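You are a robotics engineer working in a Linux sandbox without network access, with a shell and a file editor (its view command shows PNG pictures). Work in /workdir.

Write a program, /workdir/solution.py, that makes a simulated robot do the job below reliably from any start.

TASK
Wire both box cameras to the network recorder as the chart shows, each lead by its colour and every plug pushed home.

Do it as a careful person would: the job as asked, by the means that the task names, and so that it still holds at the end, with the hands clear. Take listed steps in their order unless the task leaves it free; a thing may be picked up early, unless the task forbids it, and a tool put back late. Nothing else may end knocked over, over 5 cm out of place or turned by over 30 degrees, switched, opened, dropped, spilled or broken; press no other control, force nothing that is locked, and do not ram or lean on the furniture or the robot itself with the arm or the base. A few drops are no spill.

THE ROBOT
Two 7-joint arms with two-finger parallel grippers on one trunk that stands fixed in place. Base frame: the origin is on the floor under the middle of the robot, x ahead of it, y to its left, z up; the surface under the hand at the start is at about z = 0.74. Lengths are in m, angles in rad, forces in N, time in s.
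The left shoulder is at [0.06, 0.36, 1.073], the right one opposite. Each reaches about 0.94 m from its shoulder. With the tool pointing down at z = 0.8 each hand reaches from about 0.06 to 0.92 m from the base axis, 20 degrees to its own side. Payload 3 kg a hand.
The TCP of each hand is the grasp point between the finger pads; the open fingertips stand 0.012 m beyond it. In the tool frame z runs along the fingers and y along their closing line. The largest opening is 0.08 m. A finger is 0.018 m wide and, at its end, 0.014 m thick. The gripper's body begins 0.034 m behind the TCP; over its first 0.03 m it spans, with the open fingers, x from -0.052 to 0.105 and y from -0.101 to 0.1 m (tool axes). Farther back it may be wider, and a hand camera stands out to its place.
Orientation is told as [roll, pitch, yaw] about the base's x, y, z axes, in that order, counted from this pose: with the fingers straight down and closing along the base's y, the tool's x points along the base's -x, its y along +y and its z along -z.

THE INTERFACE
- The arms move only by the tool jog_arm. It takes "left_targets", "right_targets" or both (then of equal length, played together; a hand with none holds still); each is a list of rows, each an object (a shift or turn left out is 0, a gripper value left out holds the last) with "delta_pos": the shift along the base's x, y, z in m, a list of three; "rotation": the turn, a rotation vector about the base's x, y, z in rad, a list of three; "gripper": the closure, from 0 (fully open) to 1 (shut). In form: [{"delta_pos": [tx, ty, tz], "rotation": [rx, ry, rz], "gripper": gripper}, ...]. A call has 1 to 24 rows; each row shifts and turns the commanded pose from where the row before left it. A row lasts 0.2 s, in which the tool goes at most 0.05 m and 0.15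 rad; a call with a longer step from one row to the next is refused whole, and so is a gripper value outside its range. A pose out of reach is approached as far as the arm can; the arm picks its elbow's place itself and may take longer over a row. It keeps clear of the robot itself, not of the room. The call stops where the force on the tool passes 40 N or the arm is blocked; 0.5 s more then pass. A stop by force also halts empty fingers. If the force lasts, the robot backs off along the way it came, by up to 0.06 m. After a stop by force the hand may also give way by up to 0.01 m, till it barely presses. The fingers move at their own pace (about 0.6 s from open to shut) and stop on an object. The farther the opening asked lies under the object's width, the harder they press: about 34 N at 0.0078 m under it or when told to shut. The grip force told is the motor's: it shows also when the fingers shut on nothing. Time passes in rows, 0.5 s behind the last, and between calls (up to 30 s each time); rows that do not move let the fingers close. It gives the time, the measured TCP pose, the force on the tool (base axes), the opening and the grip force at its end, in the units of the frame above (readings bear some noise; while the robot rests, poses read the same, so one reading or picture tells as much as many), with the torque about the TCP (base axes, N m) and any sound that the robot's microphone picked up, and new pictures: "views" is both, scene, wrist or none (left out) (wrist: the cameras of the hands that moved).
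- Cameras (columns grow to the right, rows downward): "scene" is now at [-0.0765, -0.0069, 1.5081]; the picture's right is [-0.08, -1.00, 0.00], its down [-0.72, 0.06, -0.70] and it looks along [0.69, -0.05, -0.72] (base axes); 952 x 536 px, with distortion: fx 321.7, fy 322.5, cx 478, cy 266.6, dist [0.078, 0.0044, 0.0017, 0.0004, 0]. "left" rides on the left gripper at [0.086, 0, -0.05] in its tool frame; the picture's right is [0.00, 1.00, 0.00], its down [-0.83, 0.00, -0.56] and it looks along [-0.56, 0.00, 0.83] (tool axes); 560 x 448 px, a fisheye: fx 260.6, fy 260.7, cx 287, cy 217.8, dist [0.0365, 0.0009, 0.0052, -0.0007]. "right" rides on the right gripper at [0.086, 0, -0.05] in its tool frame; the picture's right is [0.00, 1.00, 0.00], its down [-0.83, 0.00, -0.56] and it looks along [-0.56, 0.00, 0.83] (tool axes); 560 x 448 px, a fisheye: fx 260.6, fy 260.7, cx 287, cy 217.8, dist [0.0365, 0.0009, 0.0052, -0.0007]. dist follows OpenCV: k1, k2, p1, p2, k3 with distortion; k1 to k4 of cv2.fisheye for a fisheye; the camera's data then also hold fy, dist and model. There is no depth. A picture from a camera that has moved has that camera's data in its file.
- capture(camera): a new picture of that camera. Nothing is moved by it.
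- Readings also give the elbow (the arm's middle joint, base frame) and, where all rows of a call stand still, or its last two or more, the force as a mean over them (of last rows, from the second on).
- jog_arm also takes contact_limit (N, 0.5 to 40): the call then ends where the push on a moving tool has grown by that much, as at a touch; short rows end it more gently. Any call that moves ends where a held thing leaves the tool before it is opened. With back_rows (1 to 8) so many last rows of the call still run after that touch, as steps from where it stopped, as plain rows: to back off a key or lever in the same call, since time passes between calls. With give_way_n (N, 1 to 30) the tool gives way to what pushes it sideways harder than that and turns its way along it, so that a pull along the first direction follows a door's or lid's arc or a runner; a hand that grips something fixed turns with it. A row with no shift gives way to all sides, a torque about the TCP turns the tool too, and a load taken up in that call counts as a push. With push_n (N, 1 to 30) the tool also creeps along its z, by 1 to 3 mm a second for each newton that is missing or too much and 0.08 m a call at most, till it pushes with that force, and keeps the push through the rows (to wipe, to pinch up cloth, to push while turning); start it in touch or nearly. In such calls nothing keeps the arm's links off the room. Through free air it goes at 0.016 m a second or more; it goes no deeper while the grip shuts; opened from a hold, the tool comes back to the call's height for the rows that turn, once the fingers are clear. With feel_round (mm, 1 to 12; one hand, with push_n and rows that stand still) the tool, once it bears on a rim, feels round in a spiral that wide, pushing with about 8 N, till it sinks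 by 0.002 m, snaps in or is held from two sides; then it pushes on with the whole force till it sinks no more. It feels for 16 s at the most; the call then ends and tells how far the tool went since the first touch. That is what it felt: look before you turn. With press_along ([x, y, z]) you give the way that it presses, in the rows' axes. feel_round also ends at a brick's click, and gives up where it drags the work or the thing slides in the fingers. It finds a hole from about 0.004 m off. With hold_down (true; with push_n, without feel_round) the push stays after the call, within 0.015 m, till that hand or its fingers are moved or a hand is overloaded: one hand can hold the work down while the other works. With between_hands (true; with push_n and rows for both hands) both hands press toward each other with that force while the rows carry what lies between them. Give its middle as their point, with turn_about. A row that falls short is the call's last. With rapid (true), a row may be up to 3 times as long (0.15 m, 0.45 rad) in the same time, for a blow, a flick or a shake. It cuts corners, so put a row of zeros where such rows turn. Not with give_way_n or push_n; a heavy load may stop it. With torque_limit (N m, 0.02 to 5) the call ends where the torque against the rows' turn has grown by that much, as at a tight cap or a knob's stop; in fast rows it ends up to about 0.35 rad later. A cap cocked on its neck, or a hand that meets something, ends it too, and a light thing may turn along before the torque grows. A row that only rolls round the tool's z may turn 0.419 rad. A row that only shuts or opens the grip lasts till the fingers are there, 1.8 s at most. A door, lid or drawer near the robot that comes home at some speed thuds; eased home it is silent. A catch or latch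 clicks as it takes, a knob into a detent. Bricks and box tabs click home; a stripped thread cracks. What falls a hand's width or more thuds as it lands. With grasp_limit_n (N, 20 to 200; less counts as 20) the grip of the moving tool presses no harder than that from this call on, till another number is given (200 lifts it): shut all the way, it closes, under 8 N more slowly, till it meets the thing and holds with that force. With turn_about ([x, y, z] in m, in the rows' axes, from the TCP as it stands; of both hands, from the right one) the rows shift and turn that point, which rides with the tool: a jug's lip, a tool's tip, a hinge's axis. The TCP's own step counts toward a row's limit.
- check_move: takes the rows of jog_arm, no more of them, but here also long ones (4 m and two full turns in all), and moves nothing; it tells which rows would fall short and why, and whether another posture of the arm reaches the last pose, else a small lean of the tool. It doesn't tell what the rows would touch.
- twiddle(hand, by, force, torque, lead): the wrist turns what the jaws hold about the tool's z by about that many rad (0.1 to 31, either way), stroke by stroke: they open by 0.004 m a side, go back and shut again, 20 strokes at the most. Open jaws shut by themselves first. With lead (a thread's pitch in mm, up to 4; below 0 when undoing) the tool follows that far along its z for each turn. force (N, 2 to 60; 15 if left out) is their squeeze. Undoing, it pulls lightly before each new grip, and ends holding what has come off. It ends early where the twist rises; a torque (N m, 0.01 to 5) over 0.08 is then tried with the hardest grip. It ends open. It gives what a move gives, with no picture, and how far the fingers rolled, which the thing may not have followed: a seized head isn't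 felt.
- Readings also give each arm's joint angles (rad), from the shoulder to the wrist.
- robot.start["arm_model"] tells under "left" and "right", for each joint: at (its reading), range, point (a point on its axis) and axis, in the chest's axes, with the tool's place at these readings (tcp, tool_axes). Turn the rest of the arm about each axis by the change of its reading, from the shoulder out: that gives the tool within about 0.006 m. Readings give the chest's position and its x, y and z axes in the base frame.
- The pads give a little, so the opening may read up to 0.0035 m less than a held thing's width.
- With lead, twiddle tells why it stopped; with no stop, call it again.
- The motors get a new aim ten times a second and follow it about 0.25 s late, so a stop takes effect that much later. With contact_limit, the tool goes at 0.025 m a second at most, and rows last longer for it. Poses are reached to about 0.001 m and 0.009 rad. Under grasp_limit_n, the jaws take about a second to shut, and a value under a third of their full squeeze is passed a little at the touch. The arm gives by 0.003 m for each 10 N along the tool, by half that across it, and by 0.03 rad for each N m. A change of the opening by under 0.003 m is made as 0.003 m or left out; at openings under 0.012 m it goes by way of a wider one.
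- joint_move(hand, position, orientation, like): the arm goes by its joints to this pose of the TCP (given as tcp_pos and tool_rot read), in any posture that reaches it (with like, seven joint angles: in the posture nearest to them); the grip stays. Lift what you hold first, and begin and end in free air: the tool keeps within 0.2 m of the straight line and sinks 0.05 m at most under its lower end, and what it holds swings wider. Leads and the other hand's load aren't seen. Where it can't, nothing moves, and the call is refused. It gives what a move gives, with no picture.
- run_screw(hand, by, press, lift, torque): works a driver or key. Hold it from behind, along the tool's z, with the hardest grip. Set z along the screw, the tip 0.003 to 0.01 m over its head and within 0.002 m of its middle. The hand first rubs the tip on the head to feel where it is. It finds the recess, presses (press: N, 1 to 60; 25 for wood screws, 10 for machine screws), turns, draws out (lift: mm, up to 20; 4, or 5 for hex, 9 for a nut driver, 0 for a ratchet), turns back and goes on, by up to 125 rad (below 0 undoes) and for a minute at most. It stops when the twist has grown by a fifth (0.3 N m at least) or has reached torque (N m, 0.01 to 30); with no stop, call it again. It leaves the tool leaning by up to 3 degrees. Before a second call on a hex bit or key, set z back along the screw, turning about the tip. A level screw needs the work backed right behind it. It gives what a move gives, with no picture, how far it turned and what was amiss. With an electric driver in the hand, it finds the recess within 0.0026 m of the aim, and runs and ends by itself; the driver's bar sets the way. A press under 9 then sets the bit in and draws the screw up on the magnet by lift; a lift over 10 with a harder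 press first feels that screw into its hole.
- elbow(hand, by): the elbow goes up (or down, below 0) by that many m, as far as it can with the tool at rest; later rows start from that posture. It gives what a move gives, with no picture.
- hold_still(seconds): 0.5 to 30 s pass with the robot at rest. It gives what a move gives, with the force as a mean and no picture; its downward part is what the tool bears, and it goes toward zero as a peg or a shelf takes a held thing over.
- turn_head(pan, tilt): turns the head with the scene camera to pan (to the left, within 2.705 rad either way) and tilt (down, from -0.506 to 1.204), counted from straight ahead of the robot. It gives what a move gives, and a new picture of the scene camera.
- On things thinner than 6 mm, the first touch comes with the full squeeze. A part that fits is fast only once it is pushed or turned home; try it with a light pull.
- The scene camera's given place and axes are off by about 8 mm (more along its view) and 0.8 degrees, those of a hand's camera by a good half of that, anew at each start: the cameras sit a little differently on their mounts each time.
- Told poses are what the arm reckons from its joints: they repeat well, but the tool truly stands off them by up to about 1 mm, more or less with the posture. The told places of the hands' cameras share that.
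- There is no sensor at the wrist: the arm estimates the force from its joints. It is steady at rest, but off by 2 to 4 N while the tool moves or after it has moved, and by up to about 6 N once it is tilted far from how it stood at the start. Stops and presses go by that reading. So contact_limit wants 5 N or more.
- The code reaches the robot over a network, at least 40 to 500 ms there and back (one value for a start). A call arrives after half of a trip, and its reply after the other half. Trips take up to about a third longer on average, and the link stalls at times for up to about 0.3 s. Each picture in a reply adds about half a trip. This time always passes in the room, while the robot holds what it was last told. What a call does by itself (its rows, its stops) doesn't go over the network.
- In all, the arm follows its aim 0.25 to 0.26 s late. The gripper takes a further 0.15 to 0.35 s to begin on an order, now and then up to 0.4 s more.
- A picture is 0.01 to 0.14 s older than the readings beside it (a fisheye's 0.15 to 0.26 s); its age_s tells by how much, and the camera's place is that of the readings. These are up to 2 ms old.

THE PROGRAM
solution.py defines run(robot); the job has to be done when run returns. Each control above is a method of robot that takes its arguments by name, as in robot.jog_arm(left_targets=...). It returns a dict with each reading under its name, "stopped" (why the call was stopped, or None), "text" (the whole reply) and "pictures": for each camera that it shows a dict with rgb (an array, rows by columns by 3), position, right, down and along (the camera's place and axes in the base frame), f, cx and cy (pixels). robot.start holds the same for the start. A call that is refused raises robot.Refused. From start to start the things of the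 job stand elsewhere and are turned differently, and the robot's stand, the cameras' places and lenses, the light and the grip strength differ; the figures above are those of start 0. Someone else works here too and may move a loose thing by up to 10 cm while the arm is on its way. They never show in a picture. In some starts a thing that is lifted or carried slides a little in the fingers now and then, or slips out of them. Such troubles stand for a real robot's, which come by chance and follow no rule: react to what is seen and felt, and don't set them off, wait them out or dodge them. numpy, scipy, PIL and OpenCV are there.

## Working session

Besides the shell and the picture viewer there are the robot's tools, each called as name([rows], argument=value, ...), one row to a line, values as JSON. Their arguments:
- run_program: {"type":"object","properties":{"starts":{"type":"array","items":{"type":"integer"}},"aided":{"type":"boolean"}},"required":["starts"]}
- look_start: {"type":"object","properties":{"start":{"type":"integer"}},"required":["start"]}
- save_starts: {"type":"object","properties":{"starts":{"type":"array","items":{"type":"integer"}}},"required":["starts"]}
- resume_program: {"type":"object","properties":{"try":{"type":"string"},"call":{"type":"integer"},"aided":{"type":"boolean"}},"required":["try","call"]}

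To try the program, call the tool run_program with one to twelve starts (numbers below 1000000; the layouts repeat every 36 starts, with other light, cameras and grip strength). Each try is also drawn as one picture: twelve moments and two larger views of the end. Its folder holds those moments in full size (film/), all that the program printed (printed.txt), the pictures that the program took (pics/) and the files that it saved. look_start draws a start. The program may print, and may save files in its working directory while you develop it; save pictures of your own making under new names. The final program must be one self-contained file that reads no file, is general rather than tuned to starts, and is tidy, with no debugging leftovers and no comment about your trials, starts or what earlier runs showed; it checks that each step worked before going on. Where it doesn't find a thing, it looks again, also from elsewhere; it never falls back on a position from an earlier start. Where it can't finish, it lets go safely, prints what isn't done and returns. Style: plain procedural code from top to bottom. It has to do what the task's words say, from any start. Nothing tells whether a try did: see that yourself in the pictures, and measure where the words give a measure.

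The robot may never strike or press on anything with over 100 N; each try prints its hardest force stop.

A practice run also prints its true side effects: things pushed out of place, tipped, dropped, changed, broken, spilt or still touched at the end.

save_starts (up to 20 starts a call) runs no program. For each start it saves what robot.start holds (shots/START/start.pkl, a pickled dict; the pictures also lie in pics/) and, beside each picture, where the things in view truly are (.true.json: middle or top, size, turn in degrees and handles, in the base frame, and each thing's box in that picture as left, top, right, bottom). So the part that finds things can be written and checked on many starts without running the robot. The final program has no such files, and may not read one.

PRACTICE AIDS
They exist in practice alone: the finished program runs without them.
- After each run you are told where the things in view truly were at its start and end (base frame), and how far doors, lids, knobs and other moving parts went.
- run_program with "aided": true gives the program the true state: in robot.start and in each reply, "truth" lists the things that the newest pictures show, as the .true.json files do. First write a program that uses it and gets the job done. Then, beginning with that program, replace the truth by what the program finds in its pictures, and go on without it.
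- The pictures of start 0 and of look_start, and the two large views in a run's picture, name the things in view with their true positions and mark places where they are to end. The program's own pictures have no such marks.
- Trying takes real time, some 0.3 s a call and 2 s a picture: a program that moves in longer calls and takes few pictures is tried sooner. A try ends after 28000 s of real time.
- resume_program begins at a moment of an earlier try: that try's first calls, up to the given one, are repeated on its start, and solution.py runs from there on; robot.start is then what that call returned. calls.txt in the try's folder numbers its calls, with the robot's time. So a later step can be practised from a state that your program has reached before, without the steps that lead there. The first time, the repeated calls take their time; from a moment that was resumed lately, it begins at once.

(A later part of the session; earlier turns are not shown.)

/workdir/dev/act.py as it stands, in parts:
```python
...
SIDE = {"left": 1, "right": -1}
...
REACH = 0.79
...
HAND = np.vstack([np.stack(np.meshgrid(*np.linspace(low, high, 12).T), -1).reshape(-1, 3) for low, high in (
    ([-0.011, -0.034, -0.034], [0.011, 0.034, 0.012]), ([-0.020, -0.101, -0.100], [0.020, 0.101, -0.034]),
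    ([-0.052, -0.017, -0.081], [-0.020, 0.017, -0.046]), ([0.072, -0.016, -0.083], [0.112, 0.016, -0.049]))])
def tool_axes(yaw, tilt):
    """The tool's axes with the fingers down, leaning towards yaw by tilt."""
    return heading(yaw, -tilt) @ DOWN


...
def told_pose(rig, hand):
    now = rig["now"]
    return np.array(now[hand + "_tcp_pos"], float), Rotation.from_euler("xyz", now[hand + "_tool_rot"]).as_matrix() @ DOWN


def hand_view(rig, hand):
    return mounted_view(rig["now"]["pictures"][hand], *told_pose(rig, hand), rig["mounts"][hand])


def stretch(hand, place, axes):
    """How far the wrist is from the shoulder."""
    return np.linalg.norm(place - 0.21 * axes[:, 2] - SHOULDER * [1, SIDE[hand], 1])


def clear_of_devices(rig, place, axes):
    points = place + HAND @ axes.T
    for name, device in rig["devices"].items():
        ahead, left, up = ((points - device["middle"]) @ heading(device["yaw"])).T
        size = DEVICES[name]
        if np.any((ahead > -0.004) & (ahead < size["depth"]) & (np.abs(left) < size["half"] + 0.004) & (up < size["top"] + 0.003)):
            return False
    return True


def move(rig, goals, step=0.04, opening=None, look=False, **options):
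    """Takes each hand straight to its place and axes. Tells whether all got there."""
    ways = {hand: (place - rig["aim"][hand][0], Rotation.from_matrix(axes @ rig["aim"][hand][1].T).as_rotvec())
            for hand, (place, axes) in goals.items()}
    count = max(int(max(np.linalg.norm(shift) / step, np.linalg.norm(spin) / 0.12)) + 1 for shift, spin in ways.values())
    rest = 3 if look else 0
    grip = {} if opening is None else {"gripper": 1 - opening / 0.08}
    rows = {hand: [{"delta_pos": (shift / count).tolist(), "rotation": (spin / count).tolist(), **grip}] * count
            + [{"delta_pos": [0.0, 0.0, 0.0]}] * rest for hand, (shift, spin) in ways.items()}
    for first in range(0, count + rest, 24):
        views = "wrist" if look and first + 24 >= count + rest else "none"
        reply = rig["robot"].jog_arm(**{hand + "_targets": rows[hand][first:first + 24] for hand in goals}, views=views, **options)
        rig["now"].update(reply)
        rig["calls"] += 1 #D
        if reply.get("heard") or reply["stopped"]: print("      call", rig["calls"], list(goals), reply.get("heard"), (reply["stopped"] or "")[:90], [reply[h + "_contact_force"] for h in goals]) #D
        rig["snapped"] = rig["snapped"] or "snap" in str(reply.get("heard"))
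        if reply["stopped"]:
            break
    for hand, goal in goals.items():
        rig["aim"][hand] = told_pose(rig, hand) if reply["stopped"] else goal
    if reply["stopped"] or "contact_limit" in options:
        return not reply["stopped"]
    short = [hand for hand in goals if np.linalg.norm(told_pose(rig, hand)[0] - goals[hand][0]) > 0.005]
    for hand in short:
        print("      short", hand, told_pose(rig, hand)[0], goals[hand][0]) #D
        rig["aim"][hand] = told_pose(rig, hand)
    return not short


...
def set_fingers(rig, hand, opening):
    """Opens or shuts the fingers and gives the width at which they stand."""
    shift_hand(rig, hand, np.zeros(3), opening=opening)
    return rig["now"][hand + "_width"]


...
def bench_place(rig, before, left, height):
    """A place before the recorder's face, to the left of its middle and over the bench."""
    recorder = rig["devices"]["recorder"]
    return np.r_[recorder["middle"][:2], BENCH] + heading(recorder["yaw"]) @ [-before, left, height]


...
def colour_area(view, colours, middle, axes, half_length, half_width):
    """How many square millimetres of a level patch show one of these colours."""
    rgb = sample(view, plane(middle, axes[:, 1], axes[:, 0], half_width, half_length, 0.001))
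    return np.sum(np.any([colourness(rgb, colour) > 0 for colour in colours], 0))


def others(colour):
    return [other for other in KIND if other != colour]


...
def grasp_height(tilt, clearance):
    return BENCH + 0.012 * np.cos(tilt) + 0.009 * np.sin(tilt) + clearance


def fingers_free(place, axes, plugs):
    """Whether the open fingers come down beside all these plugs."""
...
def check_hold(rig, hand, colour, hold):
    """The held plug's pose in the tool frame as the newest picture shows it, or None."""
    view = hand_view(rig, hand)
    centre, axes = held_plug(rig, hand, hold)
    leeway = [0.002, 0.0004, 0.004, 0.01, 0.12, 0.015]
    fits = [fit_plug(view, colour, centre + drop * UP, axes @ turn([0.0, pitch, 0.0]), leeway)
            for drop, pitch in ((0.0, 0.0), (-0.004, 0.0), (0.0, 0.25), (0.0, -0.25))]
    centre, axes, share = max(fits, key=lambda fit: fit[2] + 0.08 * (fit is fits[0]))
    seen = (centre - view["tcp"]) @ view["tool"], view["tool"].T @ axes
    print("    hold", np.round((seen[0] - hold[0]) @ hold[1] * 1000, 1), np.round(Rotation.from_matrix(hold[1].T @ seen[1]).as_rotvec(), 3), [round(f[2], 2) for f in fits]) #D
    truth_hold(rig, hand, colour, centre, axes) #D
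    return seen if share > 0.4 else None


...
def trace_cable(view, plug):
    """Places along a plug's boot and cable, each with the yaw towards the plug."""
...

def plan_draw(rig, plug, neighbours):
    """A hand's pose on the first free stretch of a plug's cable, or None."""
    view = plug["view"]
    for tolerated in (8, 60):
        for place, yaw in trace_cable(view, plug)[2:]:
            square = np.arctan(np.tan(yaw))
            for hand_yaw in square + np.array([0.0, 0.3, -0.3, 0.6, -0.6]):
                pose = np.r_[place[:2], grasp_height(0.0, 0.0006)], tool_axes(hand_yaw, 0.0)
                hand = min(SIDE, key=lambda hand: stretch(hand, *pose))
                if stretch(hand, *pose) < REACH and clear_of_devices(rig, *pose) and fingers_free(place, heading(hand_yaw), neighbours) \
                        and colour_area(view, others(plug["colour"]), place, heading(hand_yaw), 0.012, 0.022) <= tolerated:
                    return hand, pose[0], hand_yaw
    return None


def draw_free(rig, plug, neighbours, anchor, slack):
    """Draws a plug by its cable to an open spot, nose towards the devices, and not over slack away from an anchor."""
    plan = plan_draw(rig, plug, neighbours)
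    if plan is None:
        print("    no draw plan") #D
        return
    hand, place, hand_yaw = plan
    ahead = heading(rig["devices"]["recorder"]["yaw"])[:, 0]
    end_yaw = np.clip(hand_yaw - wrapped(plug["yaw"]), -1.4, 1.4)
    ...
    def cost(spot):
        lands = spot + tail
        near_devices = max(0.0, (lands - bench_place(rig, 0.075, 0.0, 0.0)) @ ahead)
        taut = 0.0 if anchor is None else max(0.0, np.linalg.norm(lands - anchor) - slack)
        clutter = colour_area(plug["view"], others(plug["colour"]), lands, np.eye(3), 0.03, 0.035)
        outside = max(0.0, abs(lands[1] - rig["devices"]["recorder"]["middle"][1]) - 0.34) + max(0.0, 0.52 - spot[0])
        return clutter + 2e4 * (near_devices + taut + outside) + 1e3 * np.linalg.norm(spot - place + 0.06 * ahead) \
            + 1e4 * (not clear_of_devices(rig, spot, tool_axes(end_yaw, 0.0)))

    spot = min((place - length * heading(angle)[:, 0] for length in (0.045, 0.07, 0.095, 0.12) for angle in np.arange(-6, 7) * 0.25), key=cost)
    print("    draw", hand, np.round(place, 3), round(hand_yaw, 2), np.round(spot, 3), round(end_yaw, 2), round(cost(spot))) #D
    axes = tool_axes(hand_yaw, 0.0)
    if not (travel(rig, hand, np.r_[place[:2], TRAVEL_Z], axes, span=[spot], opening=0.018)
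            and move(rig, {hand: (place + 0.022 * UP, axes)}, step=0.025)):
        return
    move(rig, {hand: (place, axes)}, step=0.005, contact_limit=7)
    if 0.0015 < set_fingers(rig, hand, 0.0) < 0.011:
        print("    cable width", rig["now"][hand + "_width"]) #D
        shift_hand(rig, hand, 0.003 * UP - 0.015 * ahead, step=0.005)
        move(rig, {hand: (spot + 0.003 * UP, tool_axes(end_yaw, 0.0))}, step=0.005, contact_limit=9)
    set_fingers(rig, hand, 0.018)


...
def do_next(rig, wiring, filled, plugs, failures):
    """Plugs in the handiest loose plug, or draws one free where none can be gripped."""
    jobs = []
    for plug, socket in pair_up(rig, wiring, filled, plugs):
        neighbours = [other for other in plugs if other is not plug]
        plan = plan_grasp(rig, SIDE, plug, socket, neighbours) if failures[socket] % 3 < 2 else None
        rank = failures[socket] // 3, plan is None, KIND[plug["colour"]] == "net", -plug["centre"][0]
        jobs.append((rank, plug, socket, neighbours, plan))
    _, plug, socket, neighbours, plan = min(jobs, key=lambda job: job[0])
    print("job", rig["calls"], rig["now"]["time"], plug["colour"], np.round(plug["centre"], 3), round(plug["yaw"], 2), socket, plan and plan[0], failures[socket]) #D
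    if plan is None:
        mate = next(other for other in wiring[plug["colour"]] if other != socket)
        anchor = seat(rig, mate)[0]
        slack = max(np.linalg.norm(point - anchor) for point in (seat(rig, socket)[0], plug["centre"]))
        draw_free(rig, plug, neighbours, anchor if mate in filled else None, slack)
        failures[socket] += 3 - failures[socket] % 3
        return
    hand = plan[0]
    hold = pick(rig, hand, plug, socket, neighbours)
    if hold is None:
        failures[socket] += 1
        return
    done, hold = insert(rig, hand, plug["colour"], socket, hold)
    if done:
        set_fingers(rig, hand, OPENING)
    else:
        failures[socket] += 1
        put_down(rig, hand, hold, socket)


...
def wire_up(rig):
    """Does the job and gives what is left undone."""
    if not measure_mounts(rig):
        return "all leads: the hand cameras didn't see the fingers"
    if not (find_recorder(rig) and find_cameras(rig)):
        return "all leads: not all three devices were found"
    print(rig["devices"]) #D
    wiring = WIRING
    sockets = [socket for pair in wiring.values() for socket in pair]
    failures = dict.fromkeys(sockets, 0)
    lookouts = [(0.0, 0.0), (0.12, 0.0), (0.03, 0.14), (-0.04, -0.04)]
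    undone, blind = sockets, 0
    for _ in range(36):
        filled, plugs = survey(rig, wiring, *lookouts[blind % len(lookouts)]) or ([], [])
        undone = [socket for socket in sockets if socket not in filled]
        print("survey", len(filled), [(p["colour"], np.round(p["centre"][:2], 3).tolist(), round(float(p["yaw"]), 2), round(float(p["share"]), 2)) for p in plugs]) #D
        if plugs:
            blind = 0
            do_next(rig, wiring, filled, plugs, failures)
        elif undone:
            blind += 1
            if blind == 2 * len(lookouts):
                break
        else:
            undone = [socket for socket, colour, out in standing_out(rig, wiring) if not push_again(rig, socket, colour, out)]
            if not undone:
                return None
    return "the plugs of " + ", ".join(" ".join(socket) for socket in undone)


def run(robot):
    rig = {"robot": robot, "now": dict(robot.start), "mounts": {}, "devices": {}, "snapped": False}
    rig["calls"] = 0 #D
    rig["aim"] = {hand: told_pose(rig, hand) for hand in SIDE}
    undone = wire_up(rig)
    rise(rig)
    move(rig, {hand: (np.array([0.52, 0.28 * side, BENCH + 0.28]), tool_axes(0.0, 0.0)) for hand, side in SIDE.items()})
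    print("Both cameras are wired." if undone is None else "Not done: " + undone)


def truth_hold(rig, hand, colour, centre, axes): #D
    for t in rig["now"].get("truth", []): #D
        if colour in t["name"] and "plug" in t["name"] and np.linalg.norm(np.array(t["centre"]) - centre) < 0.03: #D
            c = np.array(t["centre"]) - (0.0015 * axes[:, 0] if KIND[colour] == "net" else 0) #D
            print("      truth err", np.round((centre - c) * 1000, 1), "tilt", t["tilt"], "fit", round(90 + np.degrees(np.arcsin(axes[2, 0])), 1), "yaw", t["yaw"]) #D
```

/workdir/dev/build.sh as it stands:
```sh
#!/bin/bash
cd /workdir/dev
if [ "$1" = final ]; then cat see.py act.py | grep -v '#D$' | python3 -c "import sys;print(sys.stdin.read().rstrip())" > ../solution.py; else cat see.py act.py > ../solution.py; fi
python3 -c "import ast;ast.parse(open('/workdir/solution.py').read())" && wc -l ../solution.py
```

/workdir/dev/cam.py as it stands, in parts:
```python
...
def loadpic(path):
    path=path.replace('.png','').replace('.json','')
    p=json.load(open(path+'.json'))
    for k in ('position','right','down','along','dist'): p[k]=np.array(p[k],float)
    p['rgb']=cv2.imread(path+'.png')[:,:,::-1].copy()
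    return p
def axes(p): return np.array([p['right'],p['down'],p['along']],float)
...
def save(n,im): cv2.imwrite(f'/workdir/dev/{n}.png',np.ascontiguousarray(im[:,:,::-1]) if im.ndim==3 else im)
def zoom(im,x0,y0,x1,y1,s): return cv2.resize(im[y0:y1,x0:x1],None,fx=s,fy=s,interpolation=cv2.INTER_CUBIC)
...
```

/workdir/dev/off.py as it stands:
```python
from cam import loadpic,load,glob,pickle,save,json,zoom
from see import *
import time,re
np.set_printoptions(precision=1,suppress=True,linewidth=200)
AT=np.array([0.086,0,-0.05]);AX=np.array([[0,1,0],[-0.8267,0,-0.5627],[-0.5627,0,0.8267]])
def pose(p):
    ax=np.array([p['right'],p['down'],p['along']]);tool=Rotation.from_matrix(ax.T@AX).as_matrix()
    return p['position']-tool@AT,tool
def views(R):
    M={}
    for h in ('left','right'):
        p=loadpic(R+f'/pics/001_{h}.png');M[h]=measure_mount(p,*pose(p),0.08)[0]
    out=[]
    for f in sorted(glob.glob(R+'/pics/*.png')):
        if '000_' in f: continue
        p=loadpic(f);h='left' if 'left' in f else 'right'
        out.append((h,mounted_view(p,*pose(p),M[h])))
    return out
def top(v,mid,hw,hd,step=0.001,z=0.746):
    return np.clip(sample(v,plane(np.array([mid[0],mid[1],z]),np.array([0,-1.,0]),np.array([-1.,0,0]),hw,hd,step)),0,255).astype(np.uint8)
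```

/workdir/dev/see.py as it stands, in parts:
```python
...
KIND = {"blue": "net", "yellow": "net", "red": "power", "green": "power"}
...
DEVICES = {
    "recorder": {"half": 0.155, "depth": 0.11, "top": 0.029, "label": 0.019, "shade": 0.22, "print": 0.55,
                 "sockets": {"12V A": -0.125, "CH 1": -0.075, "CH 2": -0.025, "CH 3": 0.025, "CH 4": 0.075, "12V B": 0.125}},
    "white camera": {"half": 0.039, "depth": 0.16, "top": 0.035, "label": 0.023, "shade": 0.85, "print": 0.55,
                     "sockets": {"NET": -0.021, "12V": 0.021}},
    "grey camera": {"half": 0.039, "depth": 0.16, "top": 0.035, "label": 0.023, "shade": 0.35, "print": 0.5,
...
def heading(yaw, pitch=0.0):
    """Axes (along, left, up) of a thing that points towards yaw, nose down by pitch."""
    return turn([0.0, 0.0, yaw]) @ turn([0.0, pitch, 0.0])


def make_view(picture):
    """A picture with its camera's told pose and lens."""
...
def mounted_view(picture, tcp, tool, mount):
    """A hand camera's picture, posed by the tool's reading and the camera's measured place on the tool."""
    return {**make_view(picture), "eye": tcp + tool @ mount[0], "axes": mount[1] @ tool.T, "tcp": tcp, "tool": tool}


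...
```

View /workdir/runs/009_start0/film.png

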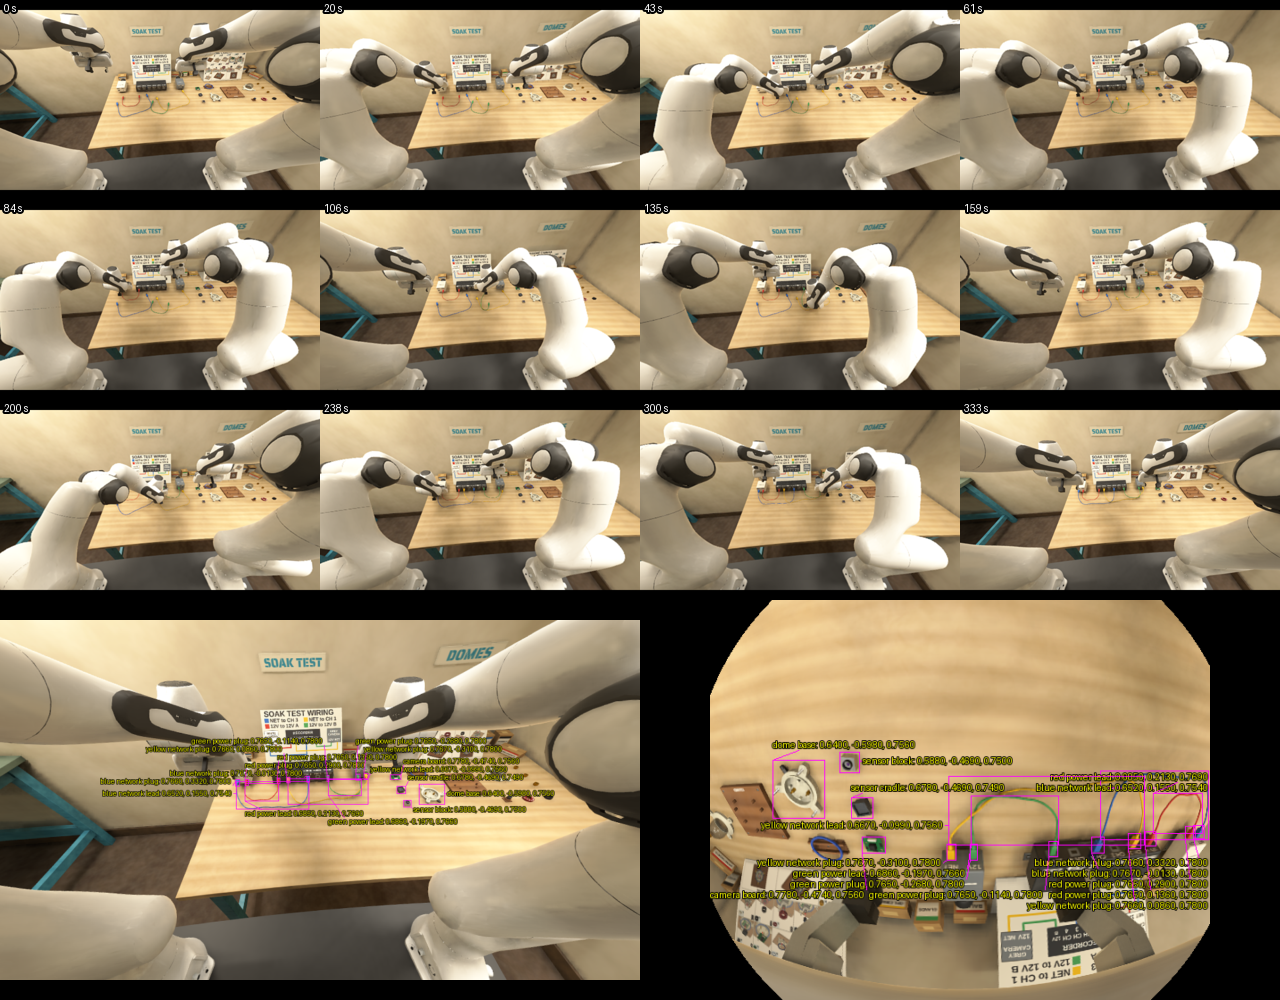

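```bash
cd /workdir; sed -n 120,137p runs/009_start0/calls.txt | cut -c1-330; ls runs/009_start0/pics | grep png | tr '\n' ' '; cd dev; python3 - <<'EOF'
from off import *
R='../runs/009_start0/pics/'
ims=[]
for n in ('121','128','137'):
    v=make_view(loadpic(R+n+'_right.png'));ims.append(top(v,(0.68,-0.2),0.2,0.14,0.0006))
v=make_view(loadpic(R+'153_right.png'));ims.append(top(v,(0.68,-0.2),0.2,0.14,0.0006))
save('a',np.vstack([np.hstack(ims[:2]),np.hstack(ims[2:])]))
EOF
```

```text
120 250.4 s jog_arm
121 253.0 s jog_arm
122 255.8 s jog_arm
123 257.2 s jog_arm
124 259.4 s jog_arm
125 260.8 s jog_arm
126 262.0 s jog_arm
127 263.6 s jog_arm
128 265.8 s jog_arm
129 268.4 s jog_arm
130 269.8 s jog_arm
131 271.9 s jog_arm
132 273.3 s jog_arm
133 274.9 s jog_arm
134 279.2 s jog_arm
135 280.4 s jog_arm
136 282.0 s jog_arm
137 284.4 s jog_arm
000_left.png 000_right.png 000_scene.png 001_left.png 001_right.png 002_left.png 002_right.png 006_left.png 007_left.png 009_right.png 010_left.png 010_right.png 013_left.png 023_left.png 033_left.png 033_right.png 034_left.png 044_left.png 054_left.png 054_right.png 057_right.png 067_right.png 076_left.png 076_right.png 077_right.png 087_right.png 096_left.png 096_right.png 099_right.png 108_right.png 116_left.png 116_right.png 119_left.png 128_left.png 135_left.png 135_right.png 136_left.png 145_left.png 152_left.png 152_right.png 160_left.png 160_right.png 170_left.png 170_right.png 172_right.png 180_right.png 188_left.png 188_right.png 190_left.png 192_left.png 194_right.png Traceback (most recent call last):
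  File "<stdin>", line 5, in <module>
  File "/workdir/dev/cam.py", line 5, in loadpic
    p=json.load(open(path+'.json'))
                ~~~~^^^^^^^^^^^^^^
FileNotFoundError: [Errno 2] No such file or directory: '../runs/009_start0/pics/121_right.json'
```

View /workdir/dev/a.png

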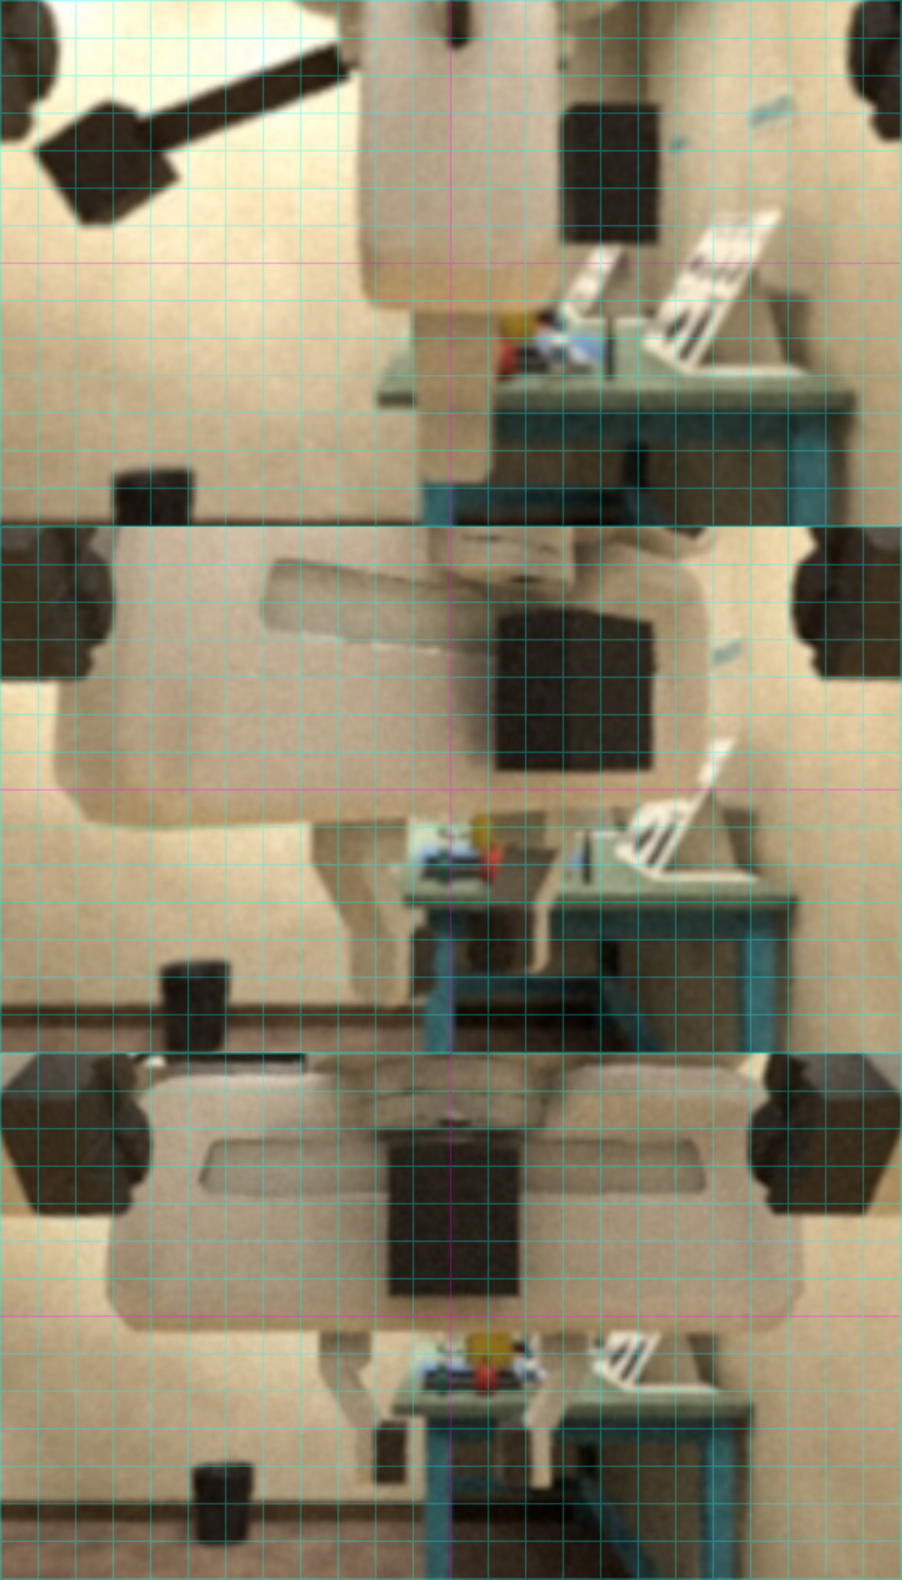

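```bash
cd /workdir/dev; python3 - <<'EOF'
from off import *
R='../runs/009_start0/pics/'
ims=[]
for n in ('152','160','170','188'):
    v=make_view(loadpic(R+n+'_right.png'));ims.append(top(v,(0.68,-0.2),0.2,0.14,0.0006))
save('a',np.vstack([np.hstack(ims[:2]),np.hstack(ims[2:])]))
EOF
```

```text
(no output)
```

View /workdir/dev/a.png

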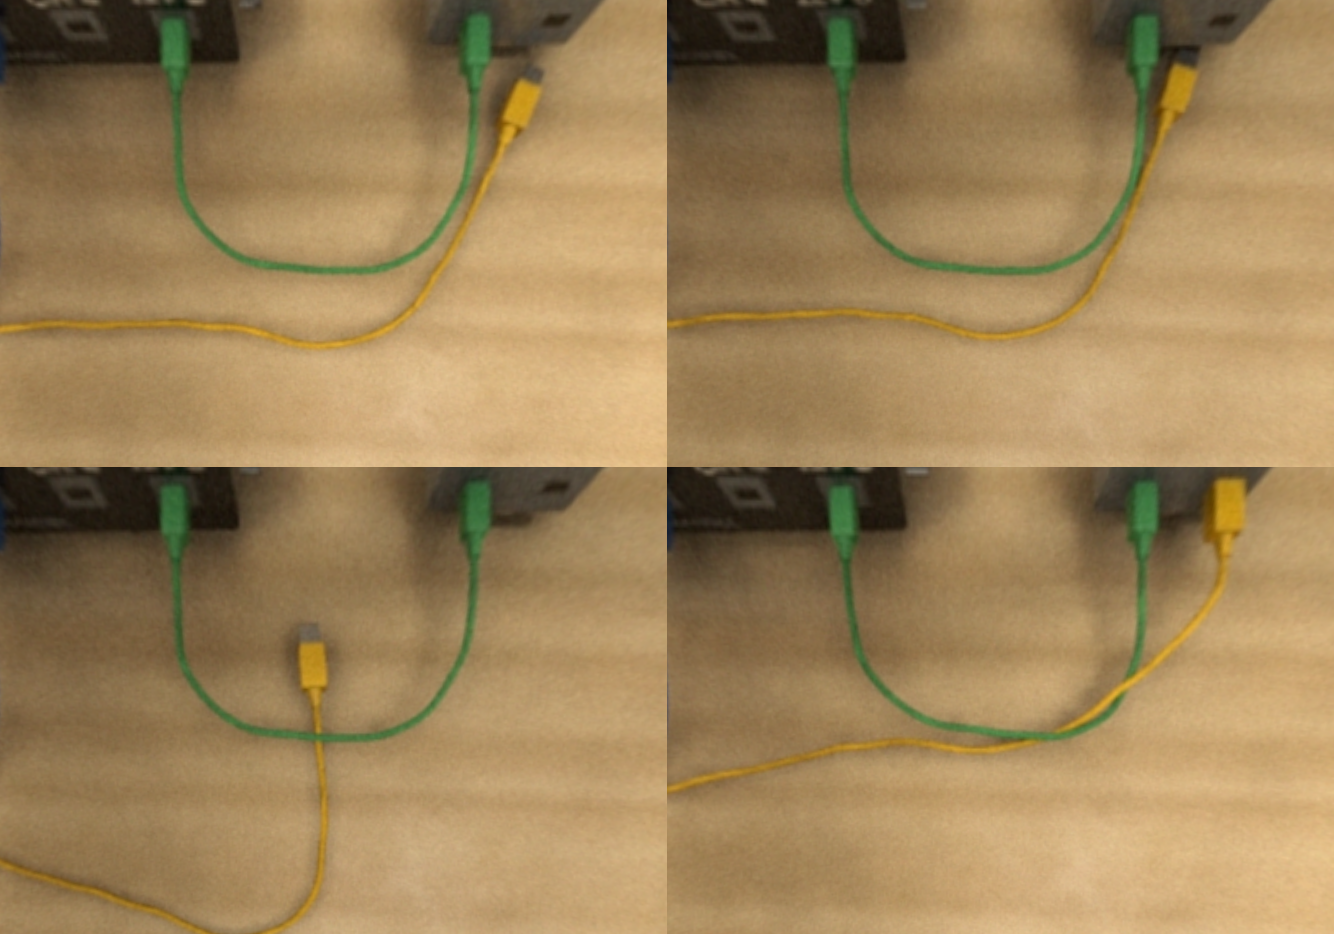

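```bash
cd /workdir/dev; python3 - <<'EOF'
from off import *
R='../runs/009_start0/pics/'
ims=[]
for n in ('023_left','044_left','067_right','087_right','108_right','128_left'):
    p=loadpic(R+n+'.png');ims.append(zoom(p['rgb'],225,280,345,380,4))
save('a',np.vstack([np.hstack(ims[:3]),np.hstack(ims[3:])])[::-1,::-1])
EOF
```

```text
(no output)
```

View /workdir/dev/a.png

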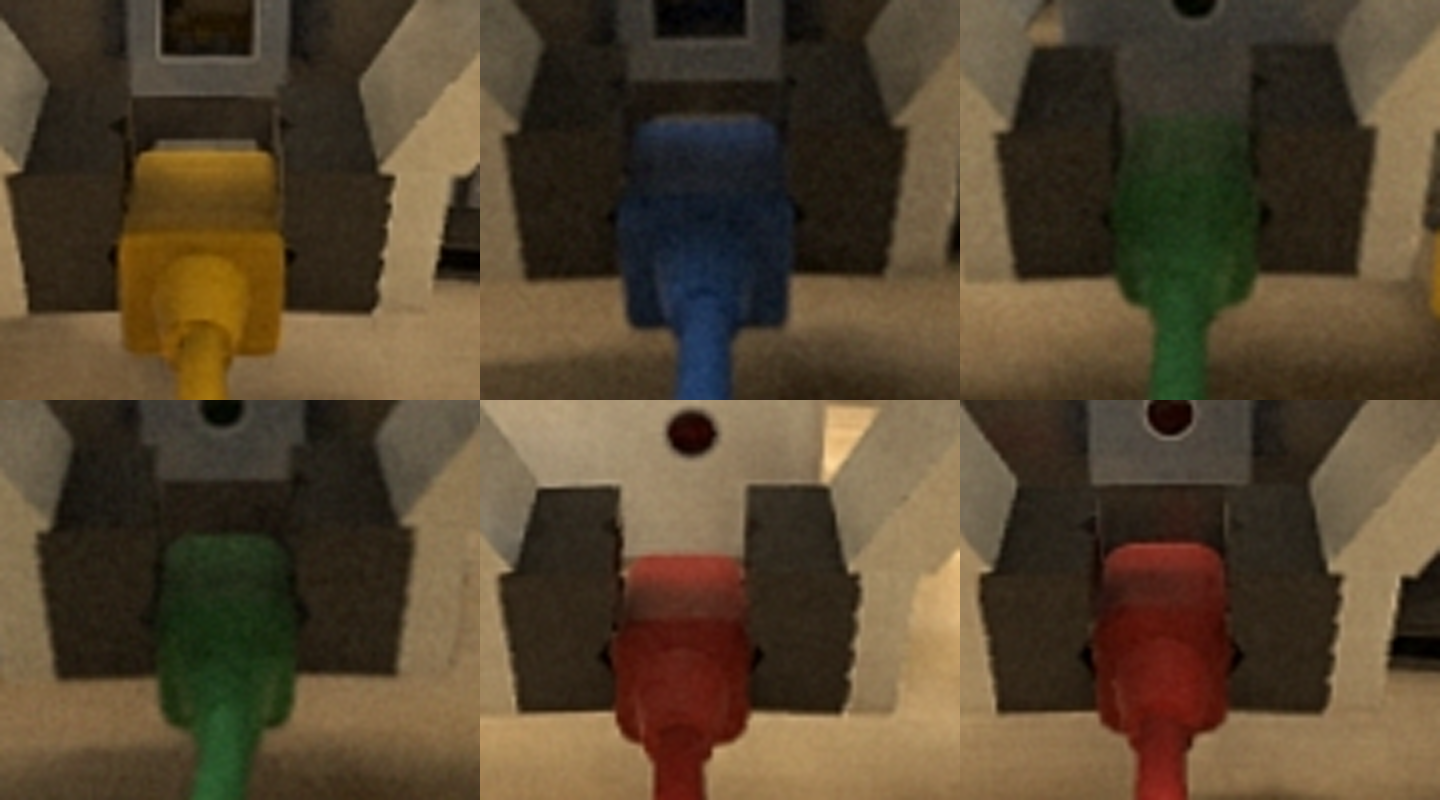

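```bash
cd /workdir/dev; python3 - <<'EOF'
s=open('act.py').read()
s=s.replace('''def hand_view(rig, hand):
    return mounted''','''def hand_view(rig, hand):
    import pickle, sys; v = mounted_view(rig["now"]["pictures"][hand], *told_pose(rig, hand), rig["mounts"][hand]); v.pop("rgb"); rig.setdefault("log", []).append((hand, rig["calls"], sys._getframe(1).f_code.co_name, np.array(rig["now"]["pictures"][hand]["position"]), v)); pickle.dump((rig["log"], rig["devices"]), open("views.pkl", "wb")) #D
    return mounted''')
old=s[s.index('def clear_of_devices'):s.index('def move(')]
s=s.replace(old,'''def clear_of_devices(rig, place, axes):
    """Whether a hand in this pose keeps off the devices and the plugs that sit in them."""
    points = place + HAND @ axes.T
    for name, device in rig["devices"].items():
        ahead, left, up = ((points - device["middle"]) @ heading(device["yaw"])).T
        size = DEVICES[name]
        hit = (ahead > -0.004) & (ahead < size["depth"]) & (np.abs(left) < size["half"] + 0.004) & (up < size["top"] + 0.003)
        for label, right in size["sockets"].items():
            if (name, label) in rig["filled"]:
                hit |= (ahead > -0.032) & (ahead < 0.0) & (np.abs(left + right) < 0.011) & (up < 0.007)
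        if hit.any():
            return False
    return True


''')
s=s.replace('''        undone = [socket for socket in sockets if socket not in filled]
''','''        rig["filled"] = filled
        undone = [socket for socket in sockets if socket not in filled]
''').replace('"devices": {}, "snapped"','"devices": {}, "filled": [], "snapped"')
s=s.replace('''plan is None, KIND[plug["colour"]] == "net", -plug["centre"][0]''','''-plug["centre"][0] + 0.05 * (plan is None)''')
old=s[s.index('def plan_draw'):s.index('def draw_free')]
s=s.replace(old,'''def plan_draw(rig, plug, neighbours):
    """A hand, its place and yaw on the first free stretch of a plug's cable, or None."""
    view, stations = plug["view"], trace_cable(plug["view"], plug)[2:]
    for tolerated in (8, 60):
        for skew in (0.0, 0.25, -0.25, 0.5, -0.5):
            for place, yaw in stations:
                yaw = np.arctan(np.tan(yaw)) + skew
                pose = np.r_[place[:2], grasp_height(0.0, 0.0006)], tool_axes(yaw, 0.0)
                hand = min(SIDE, key=lambda hand: stretch(hand, *pose))
                if stretch(hand, *pose) < REACH and clear_of_devices(rig, *pose) and fingers_free(place, heading(yaw), neighbours) \\
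                        and colour_area(view, others(plug["colour"]), place, heading(yaw), 0.012, 0.024) <= tolerated:
                    return hand, pose[0], yaw
    return None


''')
s=s.replace('span=[spot], opening=0.018)','span=[spot], opening=0.023)').replace('set_fingers(rig, hand, 0.018)','set_fingers(rig, hand, 0.023)')
s=s.replace('''    if 0.0015 < set_fingers(rig, hand, 0.0) < 0.011:
        print("    cable width", rig["now"][hand + "_width"]) #D
''','''    print("    cable z", rig["now"][hand + "_tcp_pos"]) #D
    if 0.0015 < set_fingers(rig, hand, 0.0) < 0.011:
        print("    cable width", rig["now"][hand + "_width"]) #D
''')
s=s.replace('''near_devices = max(0.0, (lands - bench_place(rig, 0.075, 0.0, 0.0)) @ ahead)''','''near_devices = max(0.0, (lands - bench_place(rig, 0.15 if rig["filled"] else 0.08, 0.0, 0.0)) @ ahead)''')
s=s.replace('''clutter + 2e4 * (near_devices + taut + outside)''','''clutter + 3e3 * near_devices + 3e4 * (taut + outside)''').replace("max(0.0, 0.52 - spot[0])","max(0.0, 0.5 - spot[0])")
s=s.replace('''"yaw", t["yaw"]) #D''','''"yaw", t["yaw"], "in tool", np.round((c - told_pose(rig, hand)[0]) * 1000, 1)) #D''')
s=s.replace('''        if reply.get("heard") or reply["stopped"]: print''','''        if reply.get("heard") not in (None, "snap") or (reply["stopped"] and options.get("contact_limit", 0) < 20): print''')
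s=s.replace("[round(f[2], 2) for f in fits]","np.round([f[2] for f in fits], 2)")
open('act.py','w').write(s)
EOF
./build.sh
cat > summ.py <<'EOF'
import sys,glob,re
for d in sorted(glob.glob(f'/workdir/runs/{sys.argv[1]}_start*'),key=lambda d:int(d.split('start')[-1])):
    L=open(d+'/printed.txt').read().split('\n')
    jobs=[l for l in L if l.startswith('job')]
    ins=[float(re.search(r'\) (\S+) ',l).group(1)) for l in L if 'inspect' in l]
    print(d.split('/')[-1],'jobs',len(jobs),'draws',sum('draw ' in l for l in L),'entered',sum('entered' in l for l in L),'pushes',sum('pushed' in l for l in L),'holeNone',sum('hole None' in l for l in L),'inspect',(min(ins),max(ins),len(ins)) if ins else None,'|',[l for l in L if l][-1][:100])
    if len(sys.argv)>2:
        for l in L:
            if any(k in l for k in ('call','short','not found','no plan','no draw','draw ','cable','Error','Traceback')): print('     ',l.strip()[:200])
EOF
```

```text
910 ../solution.py
```

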